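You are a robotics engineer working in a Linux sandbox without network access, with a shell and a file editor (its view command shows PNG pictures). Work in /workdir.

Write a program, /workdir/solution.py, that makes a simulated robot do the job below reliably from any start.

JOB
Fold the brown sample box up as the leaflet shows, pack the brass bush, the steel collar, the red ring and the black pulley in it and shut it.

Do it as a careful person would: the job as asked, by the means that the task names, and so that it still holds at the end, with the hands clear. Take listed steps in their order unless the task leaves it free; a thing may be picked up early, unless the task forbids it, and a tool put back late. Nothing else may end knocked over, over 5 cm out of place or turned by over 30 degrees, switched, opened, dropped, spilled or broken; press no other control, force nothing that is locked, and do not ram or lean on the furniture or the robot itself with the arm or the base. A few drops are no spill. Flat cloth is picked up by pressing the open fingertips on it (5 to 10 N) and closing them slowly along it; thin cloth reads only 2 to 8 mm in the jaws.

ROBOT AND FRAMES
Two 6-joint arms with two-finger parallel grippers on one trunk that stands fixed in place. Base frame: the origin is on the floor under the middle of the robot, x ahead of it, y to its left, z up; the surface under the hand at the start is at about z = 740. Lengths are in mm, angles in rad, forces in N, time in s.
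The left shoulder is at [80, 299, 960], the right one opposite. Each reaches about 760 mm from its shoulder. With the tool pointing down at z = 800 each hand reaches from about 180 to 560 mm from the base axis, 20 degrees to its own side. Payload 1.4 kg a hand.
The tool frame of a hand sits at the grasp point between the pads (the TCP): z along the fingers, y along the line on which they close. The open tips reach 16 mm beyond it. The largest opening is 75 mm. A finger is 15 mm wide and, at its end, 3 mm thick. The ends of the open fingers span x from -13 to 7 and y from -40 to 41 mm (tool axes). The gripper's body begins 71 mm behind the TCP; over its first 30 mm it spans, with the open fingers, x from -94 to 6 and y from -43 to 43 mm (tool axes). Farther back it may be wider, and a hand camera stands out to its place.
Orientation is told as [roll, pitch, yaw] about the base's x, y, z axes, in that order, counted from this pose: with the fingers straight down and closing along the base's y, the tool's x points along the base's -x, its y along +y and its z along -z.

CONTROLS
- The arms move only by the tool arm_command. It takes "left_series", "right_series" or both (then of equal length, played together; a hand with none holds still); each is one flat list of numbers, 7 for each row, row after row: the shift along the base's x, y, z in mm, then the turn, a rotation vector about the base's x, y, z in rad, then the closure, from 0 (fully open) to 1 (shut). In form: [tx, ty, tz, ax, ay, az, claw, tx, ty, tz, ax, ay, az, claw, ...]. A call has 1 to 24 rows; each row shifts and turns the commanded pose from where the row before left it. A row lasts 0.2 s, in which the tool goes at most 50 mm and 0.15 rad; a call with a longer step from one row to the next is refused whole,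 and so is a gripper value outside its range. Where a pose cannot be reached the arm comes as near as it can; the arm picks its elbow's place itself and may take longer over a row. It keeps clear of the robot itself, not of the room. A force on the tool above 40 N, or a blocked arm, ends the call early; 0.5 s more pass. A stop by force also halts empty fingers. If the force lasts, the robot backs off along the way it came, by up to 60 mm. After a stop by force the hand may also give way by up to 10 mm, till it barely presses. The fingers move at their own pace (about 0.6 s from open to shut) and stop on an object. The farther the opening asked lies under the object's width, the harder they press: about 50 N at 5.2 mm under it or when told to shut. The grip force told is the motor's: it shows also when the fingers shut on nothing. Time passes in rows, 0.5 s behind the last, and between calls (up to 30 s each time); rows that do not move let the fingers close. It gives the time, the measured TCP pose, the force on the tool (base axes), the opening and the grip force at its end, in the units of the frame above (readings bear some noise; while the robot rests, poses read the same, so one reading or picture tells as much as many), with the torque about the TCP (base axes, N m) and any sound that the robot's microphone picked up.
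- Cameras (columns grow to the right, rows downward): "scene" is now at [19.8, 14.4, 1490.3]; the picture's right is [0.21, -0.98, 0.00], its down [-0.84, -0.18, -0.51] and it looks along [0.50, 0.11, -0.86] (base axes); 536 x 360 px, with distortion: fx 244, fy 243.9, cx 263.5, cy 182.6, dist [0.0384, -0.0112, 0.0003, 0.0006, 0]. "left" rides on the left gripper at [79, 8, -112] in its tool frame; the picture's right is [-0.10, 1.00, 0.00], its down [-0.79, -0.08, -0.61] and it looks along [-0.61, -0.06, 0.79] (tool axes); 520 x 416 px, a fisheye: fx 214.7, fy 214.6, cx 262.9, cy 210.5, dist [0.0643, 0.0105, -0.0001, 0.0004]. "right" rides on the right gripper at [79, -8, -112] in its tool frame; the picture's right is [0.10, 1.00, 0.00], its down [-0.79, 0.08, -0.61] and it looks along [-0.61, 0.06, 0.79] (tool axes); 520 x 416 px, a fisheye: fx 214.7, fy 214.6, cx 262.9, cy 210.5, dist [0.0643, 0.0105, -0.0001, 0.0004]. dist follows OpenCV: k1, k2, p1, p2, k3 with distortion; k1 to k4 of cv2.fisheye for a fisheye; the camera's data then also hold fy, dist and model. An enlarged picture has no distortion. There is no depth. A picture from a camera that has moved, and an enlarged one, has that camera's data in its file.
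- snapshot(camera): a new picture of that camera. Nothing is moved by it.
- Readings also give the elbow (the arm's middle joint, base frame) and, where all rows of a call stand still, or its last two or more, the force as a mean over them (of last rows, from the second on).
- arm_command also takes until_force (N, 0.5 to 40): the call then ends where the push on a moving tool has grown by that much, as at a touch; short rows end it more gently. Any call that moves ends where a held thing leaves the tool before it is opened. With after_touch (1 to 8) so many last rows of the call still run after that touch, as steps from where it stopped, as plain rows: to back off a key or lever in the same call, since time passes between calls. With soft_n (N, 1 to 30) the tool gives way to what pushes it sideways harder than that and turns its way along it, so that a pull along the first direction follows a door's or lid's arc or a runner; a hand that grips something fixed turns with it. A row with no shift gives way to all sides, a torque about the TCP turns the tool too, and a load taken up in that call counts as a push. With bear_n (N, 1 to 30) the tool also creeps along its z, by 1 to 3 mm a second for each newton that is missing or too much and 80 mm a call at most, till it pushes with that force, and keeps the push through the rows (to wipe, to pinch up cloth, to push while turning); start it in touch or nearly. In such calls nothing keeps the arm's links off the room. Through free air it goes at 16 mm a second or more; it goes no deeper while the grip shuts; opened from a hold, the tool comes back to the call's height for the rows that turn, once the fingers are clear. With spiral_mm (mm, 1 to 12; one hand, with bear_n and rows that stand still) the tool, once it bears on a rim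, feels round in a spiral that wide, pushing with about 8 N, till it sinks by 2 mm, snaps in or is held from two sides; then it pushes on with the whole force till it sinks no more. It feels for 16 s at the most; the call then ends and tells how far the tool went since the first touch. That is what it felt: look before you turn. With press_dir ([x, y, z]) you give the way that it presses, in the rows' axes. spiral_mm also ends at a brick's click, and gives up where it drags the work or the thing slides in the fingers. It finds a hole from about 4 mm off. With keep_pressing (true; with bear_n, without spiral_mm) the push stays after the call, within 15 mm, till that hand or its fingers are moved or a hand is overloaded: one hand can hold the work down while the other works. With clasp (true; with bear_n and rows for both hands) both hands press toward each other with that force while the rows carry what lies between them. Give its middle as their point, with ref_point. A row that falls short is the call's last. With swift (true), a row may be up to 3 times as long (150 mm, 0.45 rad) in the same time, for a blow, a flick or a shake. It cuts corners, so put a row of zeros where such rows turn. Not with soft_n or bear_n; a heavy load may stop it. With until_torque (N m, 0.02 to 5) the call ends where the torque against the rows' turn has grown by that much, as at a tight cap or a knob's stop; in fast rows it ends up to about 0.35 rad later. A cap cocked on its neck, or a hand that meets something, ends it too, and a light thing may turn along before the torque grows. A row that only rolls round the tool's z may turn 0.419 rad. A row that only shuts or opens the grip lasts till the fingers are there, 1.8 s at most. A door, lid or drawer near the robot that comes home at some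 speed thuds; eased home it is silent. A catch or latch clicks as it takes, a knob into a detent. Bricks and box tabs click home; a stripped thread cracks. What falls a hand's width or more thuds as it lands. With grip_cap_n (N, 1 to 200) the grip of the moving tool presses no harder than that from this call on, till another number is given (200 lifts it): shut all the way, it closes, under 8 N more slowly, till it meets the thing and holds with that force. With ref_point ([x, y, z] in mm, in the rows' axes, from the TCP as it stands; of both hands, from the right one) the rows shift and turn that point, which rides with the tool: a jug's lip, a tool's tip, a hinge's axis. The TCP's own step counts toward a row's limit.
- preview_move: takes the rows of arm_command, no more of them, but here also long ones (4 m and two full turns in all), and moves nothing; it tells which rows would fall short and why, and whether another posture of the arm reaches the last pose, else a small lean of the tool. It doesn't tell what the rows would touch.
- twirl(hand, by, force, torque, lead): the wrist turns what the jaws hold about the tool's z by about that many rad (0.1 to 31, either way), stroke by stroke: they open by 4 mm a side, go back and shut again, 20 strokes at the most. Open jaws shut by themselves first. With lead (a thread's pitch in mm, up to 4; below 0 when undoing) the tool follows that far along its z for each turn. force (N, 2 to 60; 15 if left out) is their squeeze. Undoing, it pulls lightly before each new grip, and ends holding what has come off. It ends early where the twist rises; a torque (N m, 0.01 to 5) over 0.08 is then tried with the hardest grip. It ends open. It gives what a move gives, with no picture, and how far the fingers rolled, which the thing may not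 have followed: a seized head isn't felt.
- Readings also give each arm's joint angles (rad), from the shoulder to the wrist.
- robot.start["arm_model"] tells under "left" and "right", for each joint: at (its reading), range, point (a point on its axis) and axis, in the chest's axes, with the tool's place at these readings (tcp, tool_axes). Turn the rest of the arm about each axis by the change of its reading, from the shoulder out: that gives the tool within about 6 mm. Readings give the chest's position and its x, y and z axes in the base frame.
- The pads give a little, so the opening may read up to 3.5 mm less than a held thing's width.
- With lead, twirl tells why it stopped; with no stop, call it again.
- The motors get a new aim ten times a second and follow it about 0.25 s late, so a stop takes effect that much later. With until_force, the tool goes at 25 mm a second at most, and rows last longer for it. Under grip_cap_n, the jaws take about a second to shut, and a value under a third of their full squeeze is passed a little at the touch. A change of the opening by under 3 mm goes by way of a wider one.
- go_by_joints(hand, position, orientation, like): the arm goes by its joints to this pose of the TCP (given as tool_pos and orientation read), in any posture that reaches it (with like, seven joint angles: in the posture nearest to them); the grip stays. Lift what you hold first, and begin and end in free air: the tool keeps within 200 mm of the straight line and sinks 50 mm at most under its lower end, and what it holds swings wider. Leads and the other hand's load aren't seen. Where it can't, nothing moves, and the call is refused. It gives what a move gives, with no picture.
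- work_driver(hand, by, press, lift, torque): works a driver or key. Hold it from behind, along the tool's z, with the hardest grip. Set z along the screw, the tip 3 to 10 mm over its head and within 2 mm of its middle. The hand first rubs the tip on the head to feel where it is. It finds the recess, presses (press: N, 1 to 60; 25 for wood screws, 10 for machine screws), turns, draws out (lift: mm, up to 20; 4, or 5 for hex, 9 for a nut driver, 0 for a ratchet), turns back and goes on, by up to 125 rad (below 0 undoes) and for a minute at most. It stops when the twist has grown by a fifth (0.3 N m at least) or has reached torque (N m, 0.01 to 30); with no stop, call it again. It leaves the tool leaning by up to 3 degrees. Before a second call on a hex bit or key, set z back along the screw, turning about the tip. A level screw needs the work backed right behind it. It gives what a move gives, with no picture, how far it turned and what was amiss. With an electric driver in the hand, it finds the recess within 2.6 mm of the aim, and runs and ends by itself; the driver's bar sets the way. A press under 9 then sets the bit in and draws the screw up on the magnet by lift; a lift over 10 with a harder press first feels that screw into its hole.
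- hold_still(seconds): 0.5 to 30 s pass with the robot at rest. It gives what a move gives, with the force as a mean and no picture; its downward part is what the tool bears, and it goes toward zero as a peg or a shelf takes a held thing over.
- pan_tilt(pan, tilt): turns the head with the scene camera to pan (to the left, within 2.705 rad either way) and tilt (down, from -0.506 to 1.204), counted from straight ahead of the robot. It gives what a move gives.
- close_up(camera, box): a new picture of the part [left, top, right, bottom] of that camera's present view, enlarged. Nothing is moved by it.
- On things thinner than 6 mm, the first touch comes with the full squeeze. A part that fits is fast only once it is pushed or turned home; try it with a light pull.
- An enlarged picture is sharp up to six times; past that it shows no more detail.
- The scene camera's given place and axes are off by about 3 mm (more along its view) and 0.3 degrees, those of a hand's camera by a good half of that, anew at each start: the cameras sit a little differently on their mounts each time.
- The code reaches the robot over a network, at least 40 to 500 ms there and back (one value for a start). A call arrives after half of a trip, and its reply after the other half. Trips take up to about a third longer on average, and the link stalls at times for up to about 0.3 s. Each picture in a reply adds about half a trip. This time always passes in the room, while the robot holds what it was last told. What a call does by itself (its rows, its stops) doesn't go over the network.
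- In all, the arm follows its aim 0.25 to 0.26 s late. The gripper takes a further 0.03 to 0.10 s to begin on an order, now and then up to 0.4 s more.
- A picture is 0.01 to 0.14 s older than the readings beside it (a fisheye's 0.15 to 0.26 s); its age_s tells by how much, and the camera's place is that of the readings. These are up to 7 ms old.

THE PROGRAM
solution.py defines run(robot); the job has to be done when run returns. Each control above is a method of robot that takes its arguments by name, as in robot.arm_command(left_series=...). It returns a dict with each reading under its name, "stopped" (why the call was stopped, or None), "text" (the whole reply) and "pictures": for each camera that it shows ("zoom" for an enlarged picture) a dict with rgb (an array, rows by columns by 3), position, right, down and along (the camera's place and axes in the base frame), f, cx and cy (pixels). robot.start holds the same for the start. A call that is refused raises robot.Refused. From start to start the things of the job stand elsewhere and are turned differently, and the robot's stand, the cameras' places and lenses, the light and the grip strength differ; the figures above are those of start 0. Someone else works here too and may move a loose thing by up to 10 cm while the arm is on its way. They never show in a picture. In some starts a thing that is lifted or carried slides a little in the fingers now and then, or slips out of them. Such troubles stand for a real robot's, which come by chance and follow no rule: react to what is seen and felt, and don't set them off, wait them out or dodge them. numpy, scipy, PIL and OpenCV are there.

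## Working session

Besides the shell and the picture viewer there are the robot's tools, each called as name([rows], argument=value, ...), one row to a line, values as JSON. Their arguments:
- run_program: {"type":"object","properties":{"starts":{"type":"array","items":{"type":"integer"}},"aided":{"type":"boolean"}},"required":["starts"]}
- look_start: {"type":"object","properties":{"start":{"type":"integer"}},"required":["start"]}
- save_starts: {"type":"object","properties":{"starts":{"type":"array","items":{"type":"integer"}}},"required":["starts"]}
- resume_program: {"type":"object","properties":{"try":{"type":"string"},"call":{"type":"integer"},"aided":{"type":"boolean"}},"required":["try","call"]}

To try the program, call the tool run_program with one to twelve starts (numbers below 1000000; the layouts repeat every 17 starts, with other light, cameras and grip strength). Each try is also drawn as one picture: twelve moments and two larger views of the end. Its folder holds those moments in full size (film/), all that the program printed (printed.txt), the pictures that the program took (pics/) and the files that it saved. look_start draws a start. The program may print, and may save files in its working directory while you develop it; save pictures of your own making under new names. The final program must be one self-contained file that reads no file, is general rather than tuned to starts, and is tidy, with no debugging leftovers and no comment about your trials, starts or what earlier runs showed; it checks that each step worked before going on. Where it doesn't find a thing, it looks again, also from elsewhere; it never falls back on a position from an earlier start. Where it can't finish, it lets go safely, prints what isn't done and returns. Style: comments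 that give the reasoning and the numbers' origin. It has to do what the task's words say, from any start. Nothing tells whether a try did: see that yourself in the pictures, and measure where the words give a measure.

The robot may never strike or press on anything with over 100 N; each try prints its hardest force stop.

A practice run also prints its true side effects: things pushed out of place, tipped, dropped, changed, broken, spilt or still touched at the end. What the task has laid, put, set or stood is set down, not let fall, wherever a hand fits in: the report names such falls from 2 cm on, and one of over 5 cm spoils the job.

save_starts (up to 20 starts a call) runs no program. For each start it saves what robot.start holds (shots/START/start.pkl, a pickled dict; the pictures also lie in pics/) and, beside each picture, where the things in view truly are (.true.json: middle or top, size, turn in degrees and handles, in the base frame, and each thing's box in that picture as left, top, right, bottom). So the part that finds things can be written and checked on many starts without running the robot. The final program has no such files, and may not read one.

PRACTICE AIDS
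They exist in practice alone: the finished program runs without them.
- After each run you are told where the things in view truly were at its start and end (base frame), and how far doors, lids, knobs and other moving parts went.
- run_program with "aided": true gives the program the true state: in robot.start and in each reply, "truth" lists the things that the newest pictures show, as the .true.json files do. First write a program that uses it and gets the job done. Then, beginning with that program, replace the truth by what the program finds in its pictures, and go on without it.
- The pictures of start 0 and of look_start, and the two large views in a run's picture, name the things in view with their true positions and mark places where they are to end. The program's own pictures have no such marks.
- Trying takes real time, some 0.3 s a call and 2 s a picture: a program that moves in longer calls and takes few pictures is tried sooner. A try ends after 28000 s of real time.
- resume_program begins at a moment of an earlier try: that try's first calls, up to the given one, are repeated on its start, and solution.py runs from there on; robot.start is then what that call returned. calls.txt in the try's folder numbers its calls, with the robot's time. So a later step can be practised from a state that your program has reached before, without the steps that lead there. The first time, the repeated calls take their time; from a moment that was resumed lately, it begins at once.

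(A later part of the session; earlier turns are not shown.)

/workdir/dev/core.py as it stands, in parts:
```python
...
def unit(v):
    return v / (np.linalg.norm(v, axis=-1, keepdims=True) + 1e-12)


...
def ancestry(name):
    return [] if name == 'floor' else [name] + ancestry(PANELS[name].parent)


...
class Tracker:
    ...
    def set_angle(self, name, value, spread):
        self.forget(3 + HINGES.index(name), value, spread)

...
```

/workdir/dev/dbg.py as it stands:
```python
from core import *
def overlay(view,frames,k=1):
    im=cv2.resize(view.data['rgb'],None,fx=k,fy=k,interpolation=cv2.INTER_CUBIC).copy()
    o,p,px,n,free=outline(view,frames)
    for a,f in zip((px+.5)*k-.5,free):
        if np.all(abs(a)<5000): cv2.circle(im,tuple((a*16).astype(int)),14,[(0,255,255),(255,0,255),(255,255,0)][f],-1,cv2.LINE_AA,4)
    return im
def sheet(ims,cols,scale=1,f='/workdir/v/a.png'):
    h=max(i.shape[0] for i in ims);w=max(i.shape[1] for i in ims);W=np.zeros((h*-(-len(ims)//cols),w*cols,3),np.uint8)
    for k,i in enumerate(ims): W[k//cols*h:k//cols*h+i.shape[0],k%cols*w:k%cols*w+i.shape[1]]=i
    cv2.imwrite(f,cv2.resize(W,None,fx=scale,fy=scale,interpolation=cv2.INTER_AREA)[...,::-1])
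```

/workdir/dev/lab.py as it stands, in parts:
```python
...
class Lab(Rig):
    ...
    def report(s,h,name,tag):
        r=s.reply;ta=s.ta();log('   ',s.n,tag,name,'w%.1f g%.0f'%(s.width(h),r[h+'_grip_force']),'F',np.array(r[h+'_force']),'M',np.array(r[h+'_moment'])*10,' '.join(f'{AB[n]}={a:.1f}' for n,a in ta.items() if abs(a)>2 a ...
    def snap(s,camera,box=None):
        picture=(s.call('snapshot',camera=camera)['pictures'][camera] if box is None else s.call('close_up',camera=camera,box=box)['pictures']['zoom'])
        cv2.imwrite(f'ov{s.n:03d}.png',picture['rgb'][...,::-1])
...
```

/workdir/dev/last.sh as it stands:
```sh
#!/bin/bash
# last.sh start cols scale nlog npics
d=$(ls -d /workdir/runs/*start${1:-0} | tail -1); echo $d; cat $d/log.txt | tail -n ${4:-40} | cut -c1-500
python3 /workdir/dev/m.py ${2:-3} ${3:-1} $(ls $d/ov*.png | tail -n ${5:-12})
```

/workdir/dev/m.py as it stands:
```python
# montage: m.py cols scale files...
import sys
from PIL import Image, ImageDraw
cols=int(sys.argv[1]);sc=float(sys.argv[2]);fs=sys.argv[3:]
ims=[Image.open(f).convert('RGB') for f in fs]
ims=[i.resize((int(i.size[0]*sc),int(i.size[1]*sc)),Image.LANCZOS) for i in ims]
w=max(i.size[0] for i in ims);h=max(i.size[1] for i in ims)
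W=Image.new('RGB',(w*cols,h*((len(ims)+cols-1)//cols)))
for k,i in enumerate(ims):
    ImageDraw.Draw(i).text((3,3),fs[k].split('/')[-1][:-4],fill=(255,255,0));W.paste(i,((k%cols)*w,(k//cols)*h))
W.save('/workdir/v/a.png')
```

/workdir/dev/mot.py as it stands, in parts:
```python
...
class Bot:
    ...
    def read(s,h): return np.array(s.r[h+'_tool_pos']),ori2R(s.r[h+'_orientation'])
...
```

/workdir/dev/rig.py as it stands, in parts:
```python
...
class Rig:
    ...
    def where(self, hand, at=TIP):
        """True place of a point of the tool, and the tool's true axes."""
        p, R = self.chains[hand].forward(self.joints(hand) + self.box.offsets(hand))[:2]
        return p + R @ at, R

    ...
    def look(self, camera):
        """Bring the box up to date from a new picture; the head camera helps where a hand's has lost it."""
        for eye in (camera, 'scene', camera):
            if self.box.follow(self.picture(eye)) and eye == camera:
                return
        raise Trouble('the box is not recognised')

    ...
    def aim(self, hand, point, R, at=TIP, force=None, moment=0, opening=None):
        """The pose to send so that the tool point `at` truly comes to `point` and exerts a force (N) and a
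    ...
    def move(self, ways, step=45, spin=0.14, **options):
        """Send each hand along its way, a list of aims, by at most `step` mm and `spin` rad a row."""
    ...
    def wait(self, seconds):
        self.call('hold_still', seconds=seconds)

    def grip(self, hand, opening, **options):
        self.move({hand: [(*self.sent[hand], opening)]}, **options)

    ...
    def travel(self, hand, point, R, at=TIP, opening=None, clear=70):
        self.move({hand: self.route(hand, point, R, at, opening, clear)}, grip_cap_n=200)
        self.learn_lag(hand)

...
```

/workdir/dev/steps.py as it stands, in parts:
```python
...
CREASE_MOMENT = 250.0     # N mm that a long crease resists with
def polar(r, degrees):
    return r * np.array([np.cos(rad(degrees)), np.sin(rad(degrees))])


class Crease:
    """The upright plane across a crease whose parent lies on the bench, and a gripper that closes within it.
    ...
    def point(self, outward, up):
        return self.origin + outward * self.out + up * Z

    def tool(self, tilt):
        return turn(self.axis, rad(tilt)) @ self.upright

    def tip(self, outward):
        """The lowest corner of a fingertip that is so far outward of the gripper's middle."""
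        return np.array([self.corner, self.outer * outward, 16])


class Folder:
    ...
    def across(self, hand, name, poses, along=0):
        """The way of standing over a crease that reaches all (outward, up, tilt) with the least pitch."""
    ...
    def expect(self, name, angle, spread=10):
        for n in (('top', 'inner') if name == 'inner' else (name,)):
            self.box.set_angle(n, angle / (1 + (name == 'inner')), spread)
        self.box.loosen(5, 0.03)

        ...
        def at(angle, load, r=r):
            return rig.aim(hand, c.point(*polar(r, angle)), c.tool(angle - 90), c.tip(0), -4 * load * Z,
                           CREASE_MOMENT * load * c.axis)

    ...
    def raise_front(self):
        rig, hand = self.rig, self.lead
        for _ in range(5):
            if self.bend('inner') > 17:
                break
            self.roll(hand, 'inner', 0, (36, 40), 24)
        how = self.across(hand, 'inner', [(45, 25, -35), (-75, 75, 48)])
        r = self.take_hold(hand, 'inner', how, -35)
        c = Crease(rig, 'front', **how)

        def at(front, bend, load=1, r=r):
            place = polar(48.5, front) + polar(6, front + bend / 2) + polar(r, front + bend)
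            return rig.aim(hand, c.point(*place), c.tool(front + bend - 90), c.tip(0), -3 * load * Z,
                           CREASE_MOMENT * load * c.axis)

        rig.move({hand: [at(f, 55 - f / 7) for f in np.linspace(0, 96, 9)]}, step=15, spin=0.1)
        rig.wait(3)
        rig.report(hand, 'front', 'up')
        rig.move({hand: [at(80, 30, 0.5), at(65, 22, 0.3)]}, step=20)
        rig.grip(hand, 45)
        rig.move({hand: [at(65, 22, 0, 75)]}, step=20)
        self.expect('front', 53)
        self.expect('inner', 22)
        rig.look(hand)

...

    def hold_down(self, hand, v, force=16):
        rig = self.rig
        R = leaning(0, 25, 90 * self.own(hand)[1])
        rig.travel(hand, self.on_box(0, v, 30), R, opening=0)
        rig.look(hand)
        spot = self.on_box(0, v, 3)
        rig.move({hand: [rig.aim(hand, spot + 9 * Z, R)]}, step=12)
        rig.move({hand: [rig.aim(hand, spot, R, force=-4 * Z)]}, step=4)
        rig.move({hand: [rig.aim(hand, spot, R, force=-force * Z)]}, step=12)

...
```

resume_program(try="033_start0", call=209, aided=true)

```text
start 0: the program ran to its end; ended at 526 s after 50 calls; force stops 0; side effects: sample box inner is still touched; sample box lid is still touched; picture: runs/035_start0/film.png
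truly, at the start (base frame, mm): brown sample box middle [463.0, 143.0, 741.0], turned 170.0 degrees; brass bush middle [308.0, 502.0, 750.0], turned 49.0 degrees; brown sample box inside top [463.0, 141.0, 743.0], turned 170.0 degrees; steel collar middle [524.0, -161.0, 748.0], turned 71.0 degrees; red ring middle [423.0, -233.0, 749.0], turned 56.0 degrees; black pulley middle [324.0, 431.0, 749.0], turned 2.0 degrees; brown sample box right lid wing middle [325.0, -35.0, 741.0], turned to 0.0 degrees (shut 90.0, open 0.0); brown sample box right front ear middle [367.0, 264.0, 741.0], turned to -0.0 degrees (shut 90.0, open 0.0); brown sample box right back ear middle [332.0, 64.0, 741.0], turned to 0.0 degrees (shut 90.0, open 0.0); brown sample box right side middle [349.0, 163.0, 741.0], turned to 0.0 degrees (shut 90.0, open 0.0); brown sample box lid middle [429.0, -50.0, 741.0], turned to 0.0 degrees (shut 90.0, open 0.0); brown sample box lid flap middle [413.0, -140.0, 741.0], turned to 0.0 degrees (shut 90.0, open 0.0); brown sample box wall top middle [485.0, 269.0, 741.0], turned to -0.0 degrees (shut 90.0, open 0.0); brown sample box front wall middle [480.0, 242.0, 741.0], turned to -0.0 degrees (shut 90.0, open 0.0); brown sample box inner wall middle [490.0, 296.0, 741.0], turned to 0.0 degrees (shut 90.0, open 0.0); brown sample box back wall middle [446.0, 44.0, 741.0], turned to -0.0 degrees (shut 90.0, open 0.0)
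truly, at the end (base frame, mm): brown sample box middle [404.0, 117.0, 741.0], turned 177.0 degrees; brass bush middle [308.0, 502.0, 750.0], turned 49.0 degrees; brown sample box inside top [403.0, 116.0, 743.0], turned 177.0 degrees; steel collar middle [525.0, -164.0, 748.0], turned 71.0 degrees; red ring middle [423.0, -233.0, 749.0], turned 56.0 degrees; black pulley middle [324.0, 431.0, 749.0], turned 2.0 degrees; brown sample box inner wall middle [406.0, 162.0, 799.0], turned to 59.3 degrees (shut 90.0, open 0.0); brown sample box wall top middle [407.0, 187.0, 792.0], turned to 15.1 degrees (shut 90.0, open 0.0); brown sample box lid flap middle [389.0, -170.0, 742.0], turned to 0.3 degrees (shut 90.0, open 0.0); brown sample box front wall middle [407.0, 191.0, 766.0], turned to 96.5 degrees (shut 90.0, open 0.0); brown sample box lid middle [393.0, -79.0, 741.0], turned to -0.0 degrees (shut 90.0, open 0.0); brown sample box right front ear middle [333.0, 181.0, 772.0], turned to 116.5 degrees (shut 90.0, open 0.0); brown sample box left front ear middle [480.0, 174.0, 772.0], turned to 116.5 degrees (shut 90.0, open 0.0); brown sample box right lid wing middle [288.0, -76.0, 742.0], turned to 0.4 degrees (shut 90.0, open 0.0); brown sample box left lid wing middle [498.0, -87.0, 742.0], turned to 0.6 degrees (shut 90.0, open 0.0); brown sample box right side middle [305.0, 122.0, 765.0], turned to 73.4 degrees (shut 90.0, open 0.0)
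truly, parts that move: brown sample box right lid wing turns from 90 (shut) to 0 (open) degrees: 0 at the start, 0 to 0.4 on the way, 0.4 at the end; brown sample box right front ear turns from 90 (shut) to 0 (open) degrees: -0 at the start, -0 to 116.5 on the way, 116.5 at the end; brown sample box right back ear turns from 90 (shut) to 0 (open) degrees: 0 at the start, 0 to 76 on the way, 76 at the end; brown sample box right side turns from 90 (shut) to 0 (open) degrees: 0 at the start, 0 to 73.4 on the way, 73.4 at the end; brown sample box lid turns from 90 (shut) to 0 (open) degrees: 0 at the start, 0 to 0.2 on the way, -0 at the end; brown sample box lid flap turns from 90 (shut) to 0 (open) degrees: 0 at the start, 0 to 0.3 on the way, 0.3 at the end; brown sample box wall top turns from 90 (shut) to 0 (open) degrees: -0 at the start, -0 to 17.5 on the way, 15.1 at the end; brown sample box front wall turns from 90 (shut) to 0 (open) degrees: -0 at the start, -1 to 97.2 on the way, 96.5 at the end
```

```bash
cd /workdir; dev/last.sh 0 4 0.6 60 12 | sed -E 's/(be)[+-]=[0-9]+\([0-9]+\) ?//g; s/box [0-9,]+ \(true//'
```

```text
/workdir/runs/035_start0
resumed 0.27 /workdir/runs/034_start0/state.pkl call 209
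  look left 0.99 128 d0 #211 t451  405,117,177 z2 tilt0) s+=72(71) fe+=77(78) s-=72(72) fe-=78(78) 
    215 shut inner w59.0 g4 F [ 0.   0.6 18.5] M [ 1.4  1.  -0.4] 
    217 held inner w47.5 g8 F [ 1.2  2.2 19. ] M [-2.6  0.4  1.1] to=17.0 in=25.0
  look left 0.99 146 d0 #221 t468  405,117,177 z2 tilt0) to=4(3) in=6(8) s+=72(71) fe+=77(78) s-=72(72) fe-=78(78) 
  look left 0.98 136 d0 #223 t470  405,117,177 z2 tilt0) to=3(3) in=7(8) s+=72(71) fe+=77(78) s-=72(72) fe-=78(78) 
    227 shut inner w42.2 g7 F [-0.1  0.4 10.8] M [-2.5  0.5  0.5] in=11.7
    229 held inner w41.8 g8 F [-1.3  2.2 11.7] M [-2.4 -1.   1.2] to=13.1 in=42.4
  look left 0.99 147 d0 #233 t491  405,117,177 z2 tilt0) to=8(3) in=12(19) s+=72(71) fe+=77(78) s-=72(72) fe-=78(78) 
  look left 0.98 190 d0 #235 t493  405,117,177 z2 tilt0) to=8(3) in=12(19) s+=72(71) fe+=77(78) s-=72(72) fe-=78(78) 
    239 pinched inner w2.2 g50 F [-0.4  3.5  7. ] M [-2.3  0.2 -0.7] to=12.3 in=41.0
    241 up front w2.2 g50 F [0.3 2.1 2.1] M [1.  0.1 0.4] to=12.0 fr=79.1 in=48.4
  look left 0.98 184 d0 #245 t511  404,117,177 z2 tilt0) fr=43(42) to=17(7) in=19(32) s+=72(71) fe+=77(78) s-=72(70) fe-=78(78) 
== front #245 t511  404,117,177 z2 tilt0) fr=43(42) to=17(7) in=19(32) s+=72(71) fe+=77(78) s-=72(70) fe-=78(78) 
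  look left 0.98 115 d0 #247 t514  404,117,177 z2 tilt0) fr=43(42) to=16(7) in=20(32) s+=71(71) fe+=77(78) s-=72(70) fe-=78(78) 
    248 [43. 34.] front w44.7 g0 F [-0.3  1.9  2.5] M [-0.6  0.  -0.4] to=8.9 fr=67.7 in=40.6
    250 [ 7. 36.] front w44.7 g0 F [2.  3.3 0.1] M [-0.6 -0.1  0.4] to=9.1 fr=94.8 in=40.8
    252 [10. 46.] front w44.4 g0 F [0.6 3.8 5.3] M [-1.8  0.1 -0.7] to=13.2 fr=96.9 in=49.9
    254 [ 7. 53.] front w39.2 g0 F [-0.3  4.3 14.9] M [-2.8  1.2 -0.2] to=14.6 fr=97.2 in=52.8
    256 [-6. 53.] front w25.7 g0 F [-1.8  2.3 19.1] M [-2.8  1.4 -0.4] to=15.1 fr=97.1 in=55.8
    258 [-19.  53.] front w9.5 g1 F [-1.6 -1.4 18.9] M [-1.5  1.7  0.2] to=15.1 fr=96.6 in=58.9
END #259 t525  404,117,177 z1 tilt0) fr=43(97) to=16(15) in=20(59) s+=71(73) fe+=77(116) s-=72(70) fe-=78(116) 
```

View /workdir/v/a.png

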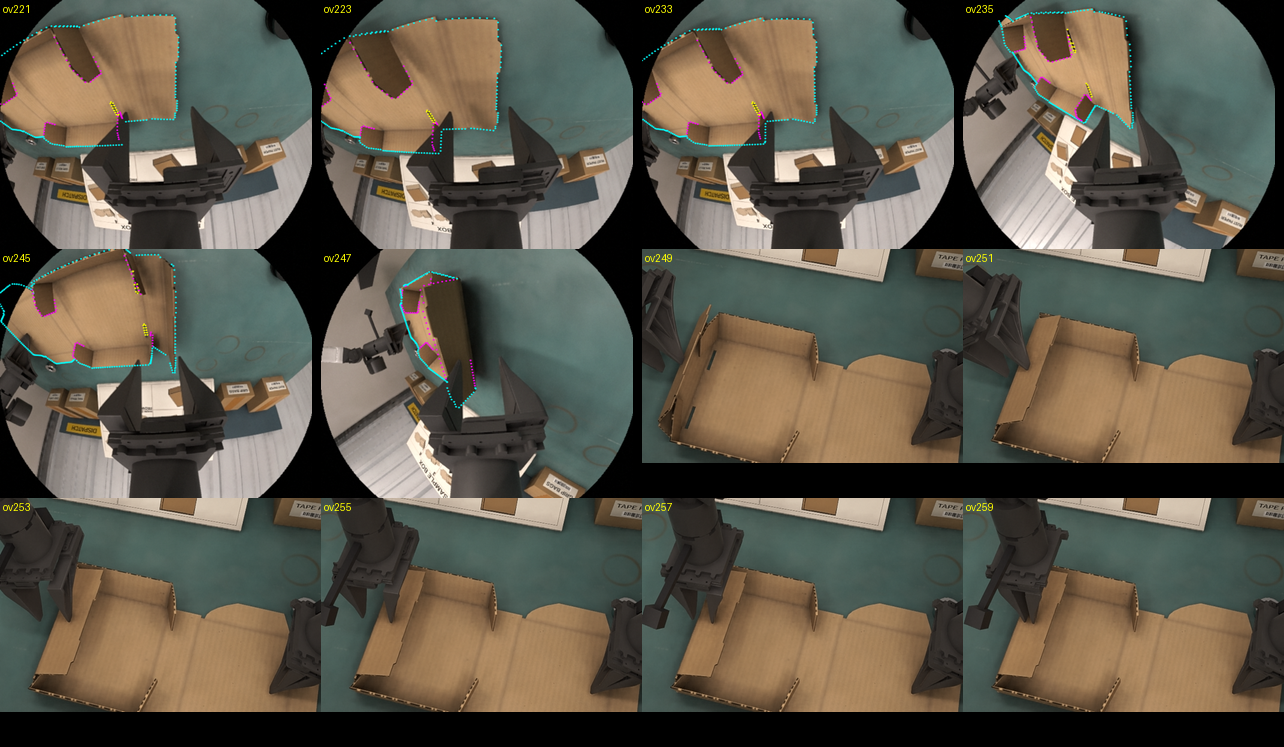

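```bash
cd /workdir
python3 - <<'E'
s=open('dev/steps.py').read()
a=s.index("        rig.move({hand: [at(f, 55 - f / 7)");b=s.index('    def hold_down(')
s=s[:a]+'''        rig.move({hand: [at(0, b) for b in np.linspace(55, 139, 6)]}, step=15, spin=0.1)
        rig.wait(3)
        rig.report(hand, 'front', 'over')
        rig.move({hand: [at(0, 110), at(0, 80), *(at(f, 80 - f / 4) for f in np.linspace(15, 88, 6))]}, step=15)
        rig.wait(2)
        rig.report(hand, 'front', 'up')
        rig.move({hand: [at(65, 65, 0.5), at(48, 72, 0.3)]}, step=20)
        rig.grip(hand, 45)
        rig.move({hand: [at(48, 72, 0, 75)]}, step=20)
        self.expect('front', 42)
        self.expect('inner', 77)
        rig.look(hand)

    def roll_in(self):
        rig, hand = self.rig, self.lead
        how = self.across(hand, 'front', [(70, 50, -45), (-20, 30, 0)], 0)
        c = Crease(rig, 'front', **how)

        def pose(out, up, tilt, w):
            return c.point(out, up), c.tool(tilt), c.tip(w / 2)

        rig.travel(hand, *pose(75, 25, -45, 50), 50, clear=130)
        rig.look(hand)
        c = Crease(rig, 'front', **how)
        for out, up, tilt, w, inward, down in ((30, 26, -45, 50, 1, 0), (2, 36, -45, 48, 3, 0), (2, 38, -25, 44, 3, 0),
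                                               (2, 36, -12, 42, 2, 1), (2, 29, -5, 39, 2, 2), (2, 22, 0, 33, 2, 3),
                                               (2, 17, 0, 24, 2, 3), (2, 15, 0, 14, 2, 2), (2, 15, 0, 0, 1, 2)):
            rig.move({hand: [rig.aim(hand, *pose(out, up, tilt, w), -inward * c.out - down * Z, opening=w)]},
                     step=8, spin=0.08, grip_cap_n=25)
            rig.report(hand, 'front', str(((rig.where(hand, c.tip(w / 2))[0] - c.origin) @ np.c_[c.out, Z]).round()))
            rig.snap('scene', [220, 130, 340, 220])

'''+s[b:]
s=s.replace("""        for n in (('top', 'inner') if name == 'inner' else (name,)):
            self.box.set_angle(n, angle / (1 + (name == 'inner')), spread)
""","""        if name == 'inner':
            # Of the two creases beside the narrow top strip, the inner one takes nearly all of a fold.
            self.box.set_angle('top', angle / 8, 3)
            angle *= 7 / 8
        self.box.set_angle(name, angle, spread)
""")
open('dev/steps.py','w').write(s)
s=open('dev/lab.py').read()
s=s.replace("(n==name or n in ancestry(name) or name in ancestry(n))","(n==name or n in ancestry(name) or name in ancestry(n) or name=='front' and n[:4] in('side','fron') or name=='lid' and n[:4]!='fron')")
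open('dev/lab.py','w').write(s)
E
```

```text
(no output)
```

resume_program(try="033_start0", call=209, aided=true)

```text
start 0: the program ran to its end; ended at 534 s after 58 calls; force stops 0; side effects: sample box inner is still touched; sample box lid is still touched; picture: runs/036_start0/film.png
truly, at the start (base frame, mm): brown sample box middle [463.0, 143.0, 741.0], turned 170.0 degrees; brass bush middle [308.0, 502.0, 750.0], turned 49.0 degrees; brown sample box inside top [463.0, 141.0, 743.0], turned 170.0 degrees; steel collar middle [524.0, -161.0, 748.0], turned 71.0 degrees; red ring middle [423.0, -233.0, 749.0], turned 56.0 degrees; black pulley middle [324.0, 431.0, 749.0], turned 2.0 degrees; brown sample box right lid wing middle [325.0, -35.0, 741.0], turned to 0.0 degrees (shut 90.0, open 0.0); brown sample box right front ear middle [367.0, 264.0, 741.0], turned to -0.0 degrees (shut 90.0, open 0.0); brown sample box right back ear middle [332.0, 64.0, 741.0], turned to 0.0 degrees (shut 90.0, open 0.0); brown sample box right side middle [349.0, 163.0, 741.0], turned to 0.0 degrees (shut 90.0, open 0.0); brown sample box lid middle [429.0, -50.0, 741.0], turned to 0.0 degrees (shut 90.0, open 0.0); brown sample box lid flap middle [413.0, -140.0, 741.0], turned to 0.0 degrees (shut 90.0, open 0.0); brown sample box wall top middle [485.0, 269.0, 741.0], turned to -0.0 degrees (shut 90.0, open 0.0); brown sample box front wall middle [480.0, 242.0, 741.0], turned to -0.0 degrees (shut 90.0, open 0.0); brown sample box inner wall middle [490.0, 296.0, 741.0], turned to 0.0 degrees (shut 90.0, open 0.0); brown sample box back wall middle [446.0, 44.0, 741.0], turned to -0.0 degrees (shut 90.0, open 0.0)
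truly, at the end (base frame, mm): brown sample box middle [403.0, 117.0, 741.0], turned 177.0 degrees; brass bush middle [308.0, 502.0, 750.0], turned 49.0 degrees; brown sample box inside top [403.0, 115.0, 743.0], turned 177.0 degrees; steel collar middle [525.0, -164.0, 748.0], turned 71.0 degrees; red ring middle [423.0, -233.0, 749.0], turned 56.0 degrees; black pulley middle [324.0, 431.0, 749.0], turned 2.0 degrees; brown sample box inner wall middle [405.0, 163.0, 798.0], turned to 67.4 degrees (shut 90.0, open 0.0); brown sample box wall top middle [406.0, 188.0, 793.0], turned to 12.7 degrees (shut 90.0, open 0.0); brown sample box lid flap middle [389.0, -170.0, 742.0], turned to 0.3 degrees (shut 90.0, open 0.0); brown sample box front wall middle [406.0, 191.0, 766.0], turned to 95.5 degrees (shut 90.0, open 0.0); brown sample box lid middle [393.0, -79.0, 741.0], turned to -0.0 degrees (shut 90.0, open 0.0); brown sample box right front ear middle [333.0, 181.0, 771.0], turned to 116.4 degrees (shut 90.0, open 0.0); brown sample box left front ear middle [478.0, 174.0, 771.0], turned to 115.8 degrees (shut 90.0, open 0.0); brown sample box right lid wing middle [288.0, -77.0, 742.0], turned to 0.4 degrees (shut 90.0, open 0.0); brown sample box left lid wing middle [498.0, -87.0, 742.0], turned to 0.6 degrees (shut 90.0, open 0.0); brown sample box right side middle [305.0, 122.0, 765.0], turned to 75.1 degrees (shut 90.0, open 0.0)
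truly, parts that move: brown sample box right lid wing turns from 90 (shut) to 0 (open) degrees: 0 at the start, 0 to 0.4 on the way, 0.4 at the end; brown sample box right front ear turns from 90 (shut) to 0 (open) degrees: -0 at the start, -0 to 116.5 on the way, 116.4 at the end; brown sample box right back ear turns from 90 (shut) to 0 (open) degrees: 0 at the start, 0 to 76 on the way, 76 at the end; brown sample box right side turns from 90 (shut) to 0 (open) degrees: 0 at the start, 0 to 75.1 on the way, 75.1 at the end; brown sample box lid turns from 90 (shut) to 0 (open) degrees: 0 at the start, 0 to 1 on the way, -0 at the end; brown sample box lid flap turns from 90 (shut) to 0 (open) degrees: 0 at the start, 0 to 0.3 on the way, 0.3 at the end; brown sample box wall top turns from 90 (shut) to 0 (open) degrees: -0 at the start, -0 to 22.6 on the way, 12.7 at the end; brown sample box front wall turns from 90 (shut) to 0 (open) degrees: -0 at the start, -1.1 to 96.9 on the way, 95.5 at the end
```

```bash
cd /workdir; dev/last.sh 0 4 0.6 22 11 | sed -E 's/(be)[+-]=[0-9]+\([0-9]+\) ?//g; s/box [0-9,]+ \(true//'
```

```text
/workdir/runs/036_start0
  look left 0.99 145 d0 #221 t468  405,117,177 z2 tilt0) to=2(6) in=8(4) s+=72(71) fe+=77(78) s-=72(72) fe-=78(78) 
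  look left 0.99 135 d0 #223 t470  405,117,177 z2 tilt0) to=2(6) in=8(4) s+=72(71) fe+=77(78) s-=72(72) fe-=78(78) 
    227 shut inner w44.2 g6 F [ 0.3  0.7 10.2] M [-2.7  1.1  0.2] to=3.4 in=8.1
    229 held inner w42.9 g7 F [-0.2  1.8 11.7] M [-2.1 -0.2  1.2] to=18.7 in=35.6
  look left 0.99 144 d0 #233 t488  405,117,177 z2 tilt0) to=3(6) in=17(15) s+=72(71) fe+=77(78) s-=72(72) fe-=78(78) 
  look left 0.98 189 d0 #235 t490  405,117,177 z2 tilt0) to=3(6) in=16(15) s+=72(71) fe+=77(78) s-=72(72) fe-=78(78) 
    239 pinched inner w2.2 g50 F [-0.3  4.2  7.1] M [-2.1  0.2 -1.4] to=17.5 in=35.6
    241 over front w2.0 g50 F [0.  0.4 1.3] M [-0.3 -0.1 -1.2] fe+=77.7 s+=71.1 to=19.4 in=117.9 fe-=78.1 s-=71.7
    243 up front w2.0 g50 F [0.8 4.1 0.7] M [ 1.4 -0.2 -0.4] fe+=77.7 s+=71.1 to=12.7 fr=58.3 in=75.1 fe-=78.1 s-=71.7
  look left 0.98 166 d0 #247 t514  402,118,177 z1 tilt0) fr=30(28) to=9(9) in=65(67) s+=72(71) fe+=77(78) s-=72(71) fe-=78(78) 
== front #247 t514  402,118,177 z1 tilt0) fr=30(28) to=9(9) in=65(67) s+=72(71) fe+=77(78) s-=72(71) fe-=78(78) 
  look left 0.99 167 d0 #249 t519  402,118,177 z2 tilt0) fr=24(23) to=9(9) in=71(67) s+=71(71) fe+=77(78) s-=72(71) fe-=78(78) 
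    250 [44. 26.] front w50.6 g1 F [-0.6  6.8  4. ] M [1.5 0.5 0.3] fe+=77.8 s+=71.1 to=9.1 fr=27.2 in=67.0 fe-=78.3 s-=71.4
    252 [ 3. 54.] front w48.0 g0 F [-0.1  4.8  6.1] M [ 2.4  1.2 -0.8] fe+=90.7 s+=68.9 to=9.1 fr=81.7 in=62.7 fe-=90.0 s-=71.4
    254 [-10.  54.] front w43.8 g0 F [2.6 2.3 6.8] M [ 1.3  0.5 -0.1] fe+=110.1 s+=70.5 to=8.8 fr=95.8 in=55.4 fe-=109.3 s-=71.4
    256 [-10.  53.] front w42.5 g0 F [-1.8  1.5  8. ] M [-0.9  0.4  0.4] fe+=111.9 s+=71.4 to=8.8 fr=96.3 in=59.2 fe-=111.2 s-=71.4
    258 [-12.  54.] front w39.4 g0 F [-2.6  2.7 12.7] M [-3.   0.4 -0.3] fe+=114.2 s+=72.4 to=9.9 fr=96.9 in=61.0 fe-=113.4 s-=71.4
    260 [-17.  54.] front w33.0 g0 F [-2.7  3.4 19.4] M [-3.6  1.4 -1. ] fe+=115.5 s+=73.4 to=10.9 fr=96.7 in=63.7 fe-=114.7 s-=71.4
    262 [-21.  53.] front w25.1 g4 F [-1.6  1.  20.3] M [0.3 1.  0.3] fe+=116.0 s+=74.1 to=11.4 fr=96.2 in=65.6 fe-=115.2 s-=74.4
    264 [-19.  53.] front w14.3 g1 F [-3.1  0.6 22.2] M [ 1.5  0.8 -0.5] fe+=116.5 s+=74.6 to=12.4 fr=96.0 in=65.9 fe-=115.7 s-=74.4
    266 [-18.  53.] front w0.0 g5 F [ 0.2 -1.6 22.7] M [ 0.3  1.6 -0.2] fe+=116.3 s+=75.0 to=12.7 fr=95.5 in=67.3 fe-=115.7 s-=74.4
END #267 t533  403,117,177 z1 tilt0) fr=24(96) to=9(13) in=71(67) s+=71(75) fe+=77(116) s-=72(74) fe-=78(116) 
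```

View /workdir/v/a.png

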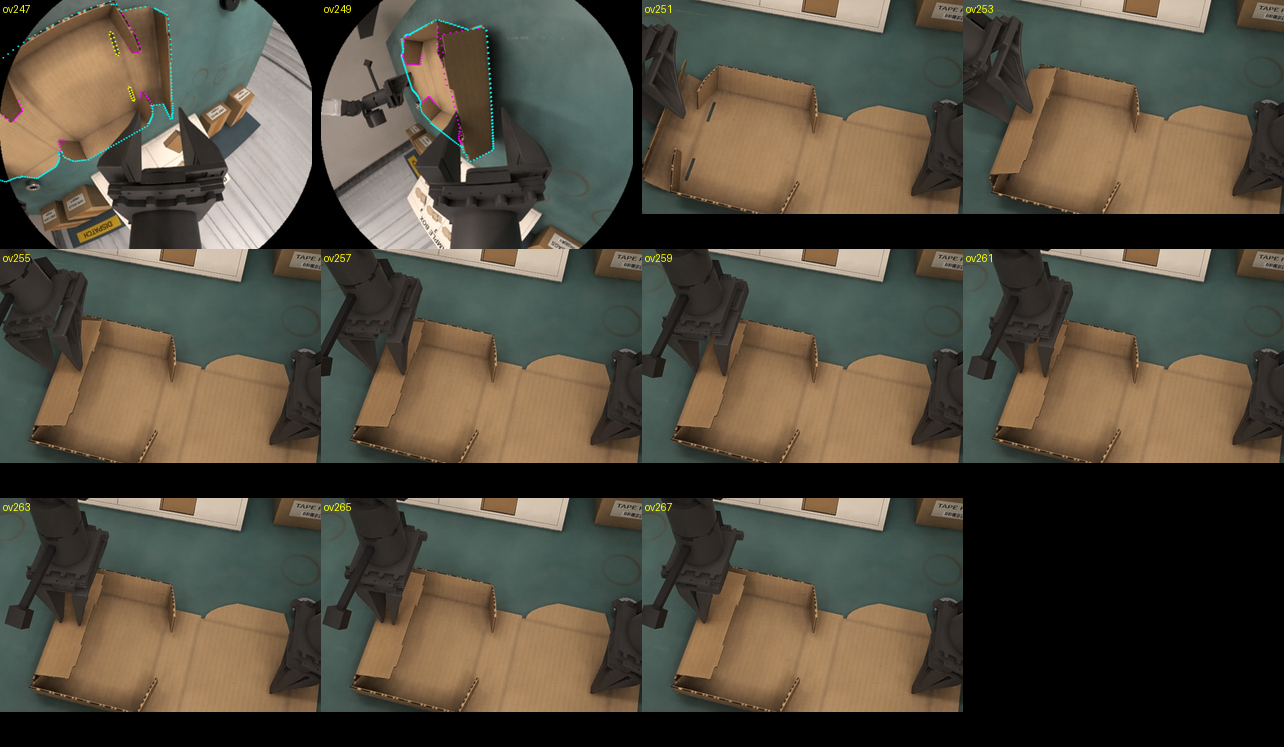

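```bash
cd /workdir
python3 - <<'E'
s=open('dev/steps.py').read()
a=s.index("        def at(front, bend, load=1, r=r):");b=s.index('    def hold_down(')
s=s[:a]+'''        def at(front, bend, lift=0, moment=0, r=r):
            place = polar(48.5, front) + polar(6, front + bend / 8) + polar(r, front + bend)
            force = c.point(*(polar(lift, front + 90) - polar(4, front) * (front > 0) - [0, 4 * (front == 0)])) - c.origin
            return c.point(*place), c.tool(front + bend - 90), c.tip(0), force, moment * c.axis

        rig.move({hand: [rig.aim(hand, *at(0, b, 0, CREASE_MOMENT)) for b in np.linspace(55, 139, 6)]},
                 step=15, spin=0.1)
        rig.wait(3)
        rig.report(hand, 'front', 'over')
        way = [at(0, 110, 0, 100), at(0, 80)] + [at(f, 80 - 0.3 * f, 6.5, -130) for f in np.linspace(10, 92, 6)]
        rig.move({hand: [rig.aim(hand, *pose) for pose in way]}, step=15)
        rig.report(hand, 'front', 'up')
        rig.insist(hand, *way[-1])
        rig.wait(3)
        rig.report(hand, 'front', 'up')
        rig.move({hand: [rig.aim(hand, *at(70, 65, 2)), rig.aim(hand, *at(52, 74))]}, step=20)
        rig.grip(hand, 45)
        rig.move({hand: [rig.aim(hand, *at(52, 74, r=75)[:3])]}, step=20)
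        self.expect('front', 50)
        self.expect('inner', 75)
        rig.look(hand)

    def roll_in(self):
        rig, hand = self.rig, self.lead
        how = self.across(hand, 'front', [(70, 50, -45), (-20, 30, 0)], 0)
        c = Crease(rig, 'front', **how)

        def pose(out, up, tilt, w):
            return c.point(out, up), c.tool(tilt), c.tip(w / 2)

        rig.travel(hand, *pose(55, 24, -50, 58), 58, clear=130)
        rig.look(hand)
        c = Crease(rig, 'front', **how)
        for out, up, tilt, w, inward, down in ((22, 23, -50, 58, 0, 0), (8, 29, -50, 52, 3, 0), (8, 29, -37, 44, 2, 1),
                                               (8, 29, -22, 36, 1, 3), (7, 29, -10, 31, 1, 4), (6, 27, 0, 25, 1, 4),
                                               (3, 22, 0, 16, 2, 4), (2, 20, 0, 0, 2, 3)):
            rig.move({hand: [rig.aim(hand, *pose(out, up, tilt, w), -inward * c.out - down * Z, opening=w)]},
                     step=8, spin=0.08, grip_cap_n=40)
            rig.report(hand, 'front', str(((rig.where(hand, c.tip(w / 2))[0] - c.origin) @ np.c_[c.out, Z]).round()))
            rig.snap('scene', [220, 130, 340, 220])

'''+s[b:]
open('dev/steps.py','w').write(s)
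s=open('dev/rig.py').read()
s+='''
    def insist(self, hand, point, R, at, force, moment=0, within=2.5):
        """Under load the soft arm stops short of a place: aim beyond it by what is missing, 12 mm at most."""
        beyond = np.zeros(3)
        for _ in range(2):
            missing = point - self.where(hand, at)[0]
            if np.linalg.norm(missing) < within:
                break
            beyond += unit(missing) * min(np.linalg.norm(missing), 6)
            self.move({hand: [self.aim(hand, point + beyond, R, at, force, moment)]}, step=8)
'''
open('dev/rig.py','w').write(s)
E
```

```text
(no output)
```

resume_program(try="033_start0", call=209, aided=true)

```text
start 0: the program ran to its end; ended at 540 s after 58 calls; force stops 0; side effects: sample box inner is still touched; sample box lid is still touched; picture: runs/037_start0/film.png
truly, at the start (base frame, mm): brown sample box middle [463.0, 143.0, 741.0], turned 170.0 degrees; brass bush middle [308.0, 502.0, 750.0], turned 49.0 degrees; brown sample box inside top [463.0, 141.0, 743.0], turned 170.0 degrees; steel collar middle [524.0, -161.0, 748.0], turned 71.0 degrees; red ring middle [423.0, -233.0, 749.0], turned 56.0 degrees; black pulley middle [324.0, 431.0, 749.0], turned 2.0 degrees; brown sample box right lid wing middle [325.0, -35.0, 741.0], turned to 0.0 degrees (shut 90.0, open 0.0); brown sample box right front ear middle [367.0, 264.0, 741.0], turned to -0.0 degrees (shut 90.0, open 0.0); brown sample box right back ear middle [332.0, 64.0, 741.0], turned to 0.0 degrees (shut 90.0, open 0.0); brown sample box right side middle [349.0, 163.0, 741.0], turned to 0.0 degrees (shut 90.0, open 0.0); brown sample box lid middle [429.0, -50.0, 741.0], turned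 to 0.0 degrees (shut 90.0, open 0.0); brown sample box lid flap middle [413.0, -140.0, 741.0], turned to 0.0 degrees (shut 90.0, open 0.0); brown sample box wall top middle [485.0, 269.0, 741.0], turned to -0.0 degrees (shut 90.0, open 0.0); brown sample box front wall middle [480.0, 242.0, 741.0], turned to -0.0 degrees (shut 90.0, open 0.0); brown sample box inner wall middle [490.0, 296.0, 741.0], turned to 0.0 degrees (shut 90.0, open 0.0); brown sample box back wall middle [446.0, 44.0, 741.0], turned to -0.0 degrees (shut 90.0, open 0.0)
truly, at the end (base frame, mm): brown sample box middle [405.0, 117.0, 741.0], turned 177.0 degrees; brass bush middle [308.0, 502.0, 750.0], turned 49.0 degrees; brown sample box inside top [405.0, 115.0, 743.0], turned 177.0 degrees; steel collar middle [525.0, -164.0, 748.0], turned 71.0 degrees; red ring middle [423.0, -233.0, 749.0], turned 56.0 degrees; black pulley middle [324.0, 431.0, 749.0], turned 2.0 degrees; brown sample box wall top middle [409.0, 187.0, 793.0], turned to 12.5 degrees (shut 90.0, open 0.0); brown sample box inner wall middle [408.0, 162.0, 796.0], turned to 70.4 degrees (shut 90.0, open 0.0); brown sample box lid flap middle [389.0, -170.0, 742.0], turned to 0.3 degrees (shut 90.0, open 0.0); brown sample box front wall middle [409.0, 191.0, 766.0], turned to 96.2 degrees (shut 90.0, open 0.0); brown sample box lid middle [394.0, -79.0, 741.0], turned to -0.0 degrees (shut 90.0, open 0.0); brown sample box right front ear middle [335.0, 178.0, 771.0], turned to 123.1 degrees (shut 90.0, open 0.0); brown sample box left front ear middle [482.0, 169.0, 771.0], turned to 124.1 degrees (shut 90.0, open 0.0); brown sample box right lid wing middle [289.0, -76.0, 742.0], turned to 0.4 degrees (shut 90.0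, open 0.0); brown sample box left lid wing middle [499.0, -88.0, 742.0], turned to 0.6 degrees (shut 90.0, open 0.0); brown sample box right side middle [308.0, 122.0, 765.0], turned to 75.9 degrees (shut 90.0, open 0.0)
truly, parts that move: brown sample box right lid wing turns from 90 (shut) to 0 (open) degrees: 0 at the start, 0 to 0.4 on the way, 0.4 at the end; brown sample box right front ear turns from 90 (shut) to 0 (open) degrees: -0 at the start, -0 to 123.5 on the way, 123.1 at the end; brown sample box right back ear turns from 90 (shut) to 0 (open) degrees: 0 at the start, 0 to 76 on the way, 76 at the end; brown sample box right side turns from 90 (shut) to 0 (open) degrees: 0 at the start, 0 to 75.9 on the way, 75.9 at the end; brown sample box lid turns from 90 (shut) to 0 (open) degrees: 0 at the start, 0 to 0.1 on the way, -0 at the end; brown sample box lid flap turns from 90 (shut) to 0 (open) degrees: 0 at the start, 0 to 0.3 on the way, 0.3 at the end; brown sample box wall top turns from 90 (shut) to 0 (open) degrees: -0 at the start, -0 to 20.1 on the way, 12.5 at the end; brown sample box front wall turns from 90 (shut) to 0 (open) degrees: -0 at the start, -0.7 to 96.7 on the way, 96.2 at the end
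```

```bash
cd /workdir; dev/last.sh 0 4 0.6 19 8 | sed -E 's/(be)[+-]=[0-9]+\([0-9]+\) ?//g; s/box [0-9,]+ \(true//'
```

```text
/workdir/runs/037_start0
    229 held inner w42.2 g9 F [-0.9  2.2 11.2] M [-2.2 -0.6  0.9] to=16.3 in=39.1
  look left 0.99 143 d0 #233 t491  405,117,177 z2 tilt0) to=3(4) in=17(17) s+=72(71) fe+=77(78) s-=72(72) fe-=78(78) 
  look left 0.98 189 d0 #235 t494  405,117,177 z2 tilt0) to=3(4) in=17(17) s+=72(71) fe+=77(78) s-=72(72) fe-=78(78) 
    239 pinched inner w2.2 g50 F [0.1 3.7 6.7] M [-2.3  0.7 -0.9] to=14.6 in=38.2
    241 over front w2.2 g50 F [ 0.1 -0.3  3.7] M [ 0.4  0.1 -0.7] fe+=77.7 s+=71.1 to=15.8 in=122.8 fe-=78.1 s-=71.7
    242 up front w2.2 g50 F [-0.4  5.9  4.8] M [3.  2.6 1. ] fe+=98.8 s+=71.1 to=6.6 fr=91.5 in=45.8 fe-=98.3 s-=70.0
    245 up front w2.2 g50 F [2.5 1.3 5.5] M [ 3.3  3.5 -0.5] fe+=91.4 s+=71.1 to=6.5 fr=86.1 in=50.9 fe-=90.8 s-=70.0
  look left 0.95 167 d0 #249 t522  405,117,177 z2 tilt0) fr=36(47) to=10(7) in=79(70) s+=72(69) fe+=77(78) s-=72(70) fe-=78(78) 
== front #249 t522  405,117,177 z2 tilt0) fr=36(47) to=10(7) in=79(70) s+=72(69) fe+=77(78) s-=72(70) fe-=78(78) 
  look left 0.97 155 d0 #251 t526  405,117,177 z1 tilt0) fr=42(46) to=10(8) in=74(75) s+=72(69) fe+=77(78) s-=72(70) fe-=78(78) 
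    252 [24. 21.] front w58.5 g0 F [1.1 1.7 1.3] M [-0.2 -0.4 -0.2] fe+=88.1 s+=68.7 to=9.3 fr=64.2 in=85.1 fe-=86.8 s-=70.1
    254 [ 9. 28.] front w52.8 g1 F [1.1 4.5 0.2] M [1.  0.1 0. ] fe+=92.1 s+=68.7 to=8.0 fr=75.4 in=77.1 fe-=90.8 s-=70.1
    256 [ 2. 31.] front w44.7 g0 F [-0.5  1.9  2.7] M [-1.3 -0.1  0. ] fe+=113.3 s+=71.6 to=7.1 fr=90.6 in=74.8 fe-=111.9 s-=70.1
    258 [ 1. 39.] front w36.3 g1 F [-0.5  3.1  9.5] M [-2.3  0.2 -0.6] fe+=122.1 s+=74.6 to=8.5 fr=96.6 in=72.1 fe-=120.6 s-=70.1
    260 [-2. 45.] front w31.0 g0 F [-2.   3.8 14. ] M [-2.3  0.4  0.1] fe+=123.0 s+=75.2 to=10.1 fr=96.7 in=71.6 fe-=121.5 s-=70.1
    262 [-6. 50.] front w26.8 g8 F [-2.1  1.6 17.6] M [-2.4  0.5 -0.8] fe+=122.9 s+=75.5 to=8.9 fr=96.4 in=73.6 fe-=121.5 s-=70.1
    264 [-8. 50.] front w17.8 g9 F [-1.1  2.1 20. ] M [0.3 1.  0.1] fe+=123.5 s+=75.9 to=10.5 fr=96.3 in=72.6 fe-=122.6 s-=70.1
    266 [-9. 51.] front w0.0 g11 F [ 0.8 -0.4 21.4] M [ 0.9  1.8 -0.1] fe+=123.1 s+=75.9 to=12.5 fr=96.2 in=70.4 fe-=124.1 s-=70.1
END #267 t539  405,117,177 z1 tilt0) fr=42(96) to=10(12) in=74(70) s+=72(76) fe+=77(123) s-=72(70) fe-=78(124) 
```

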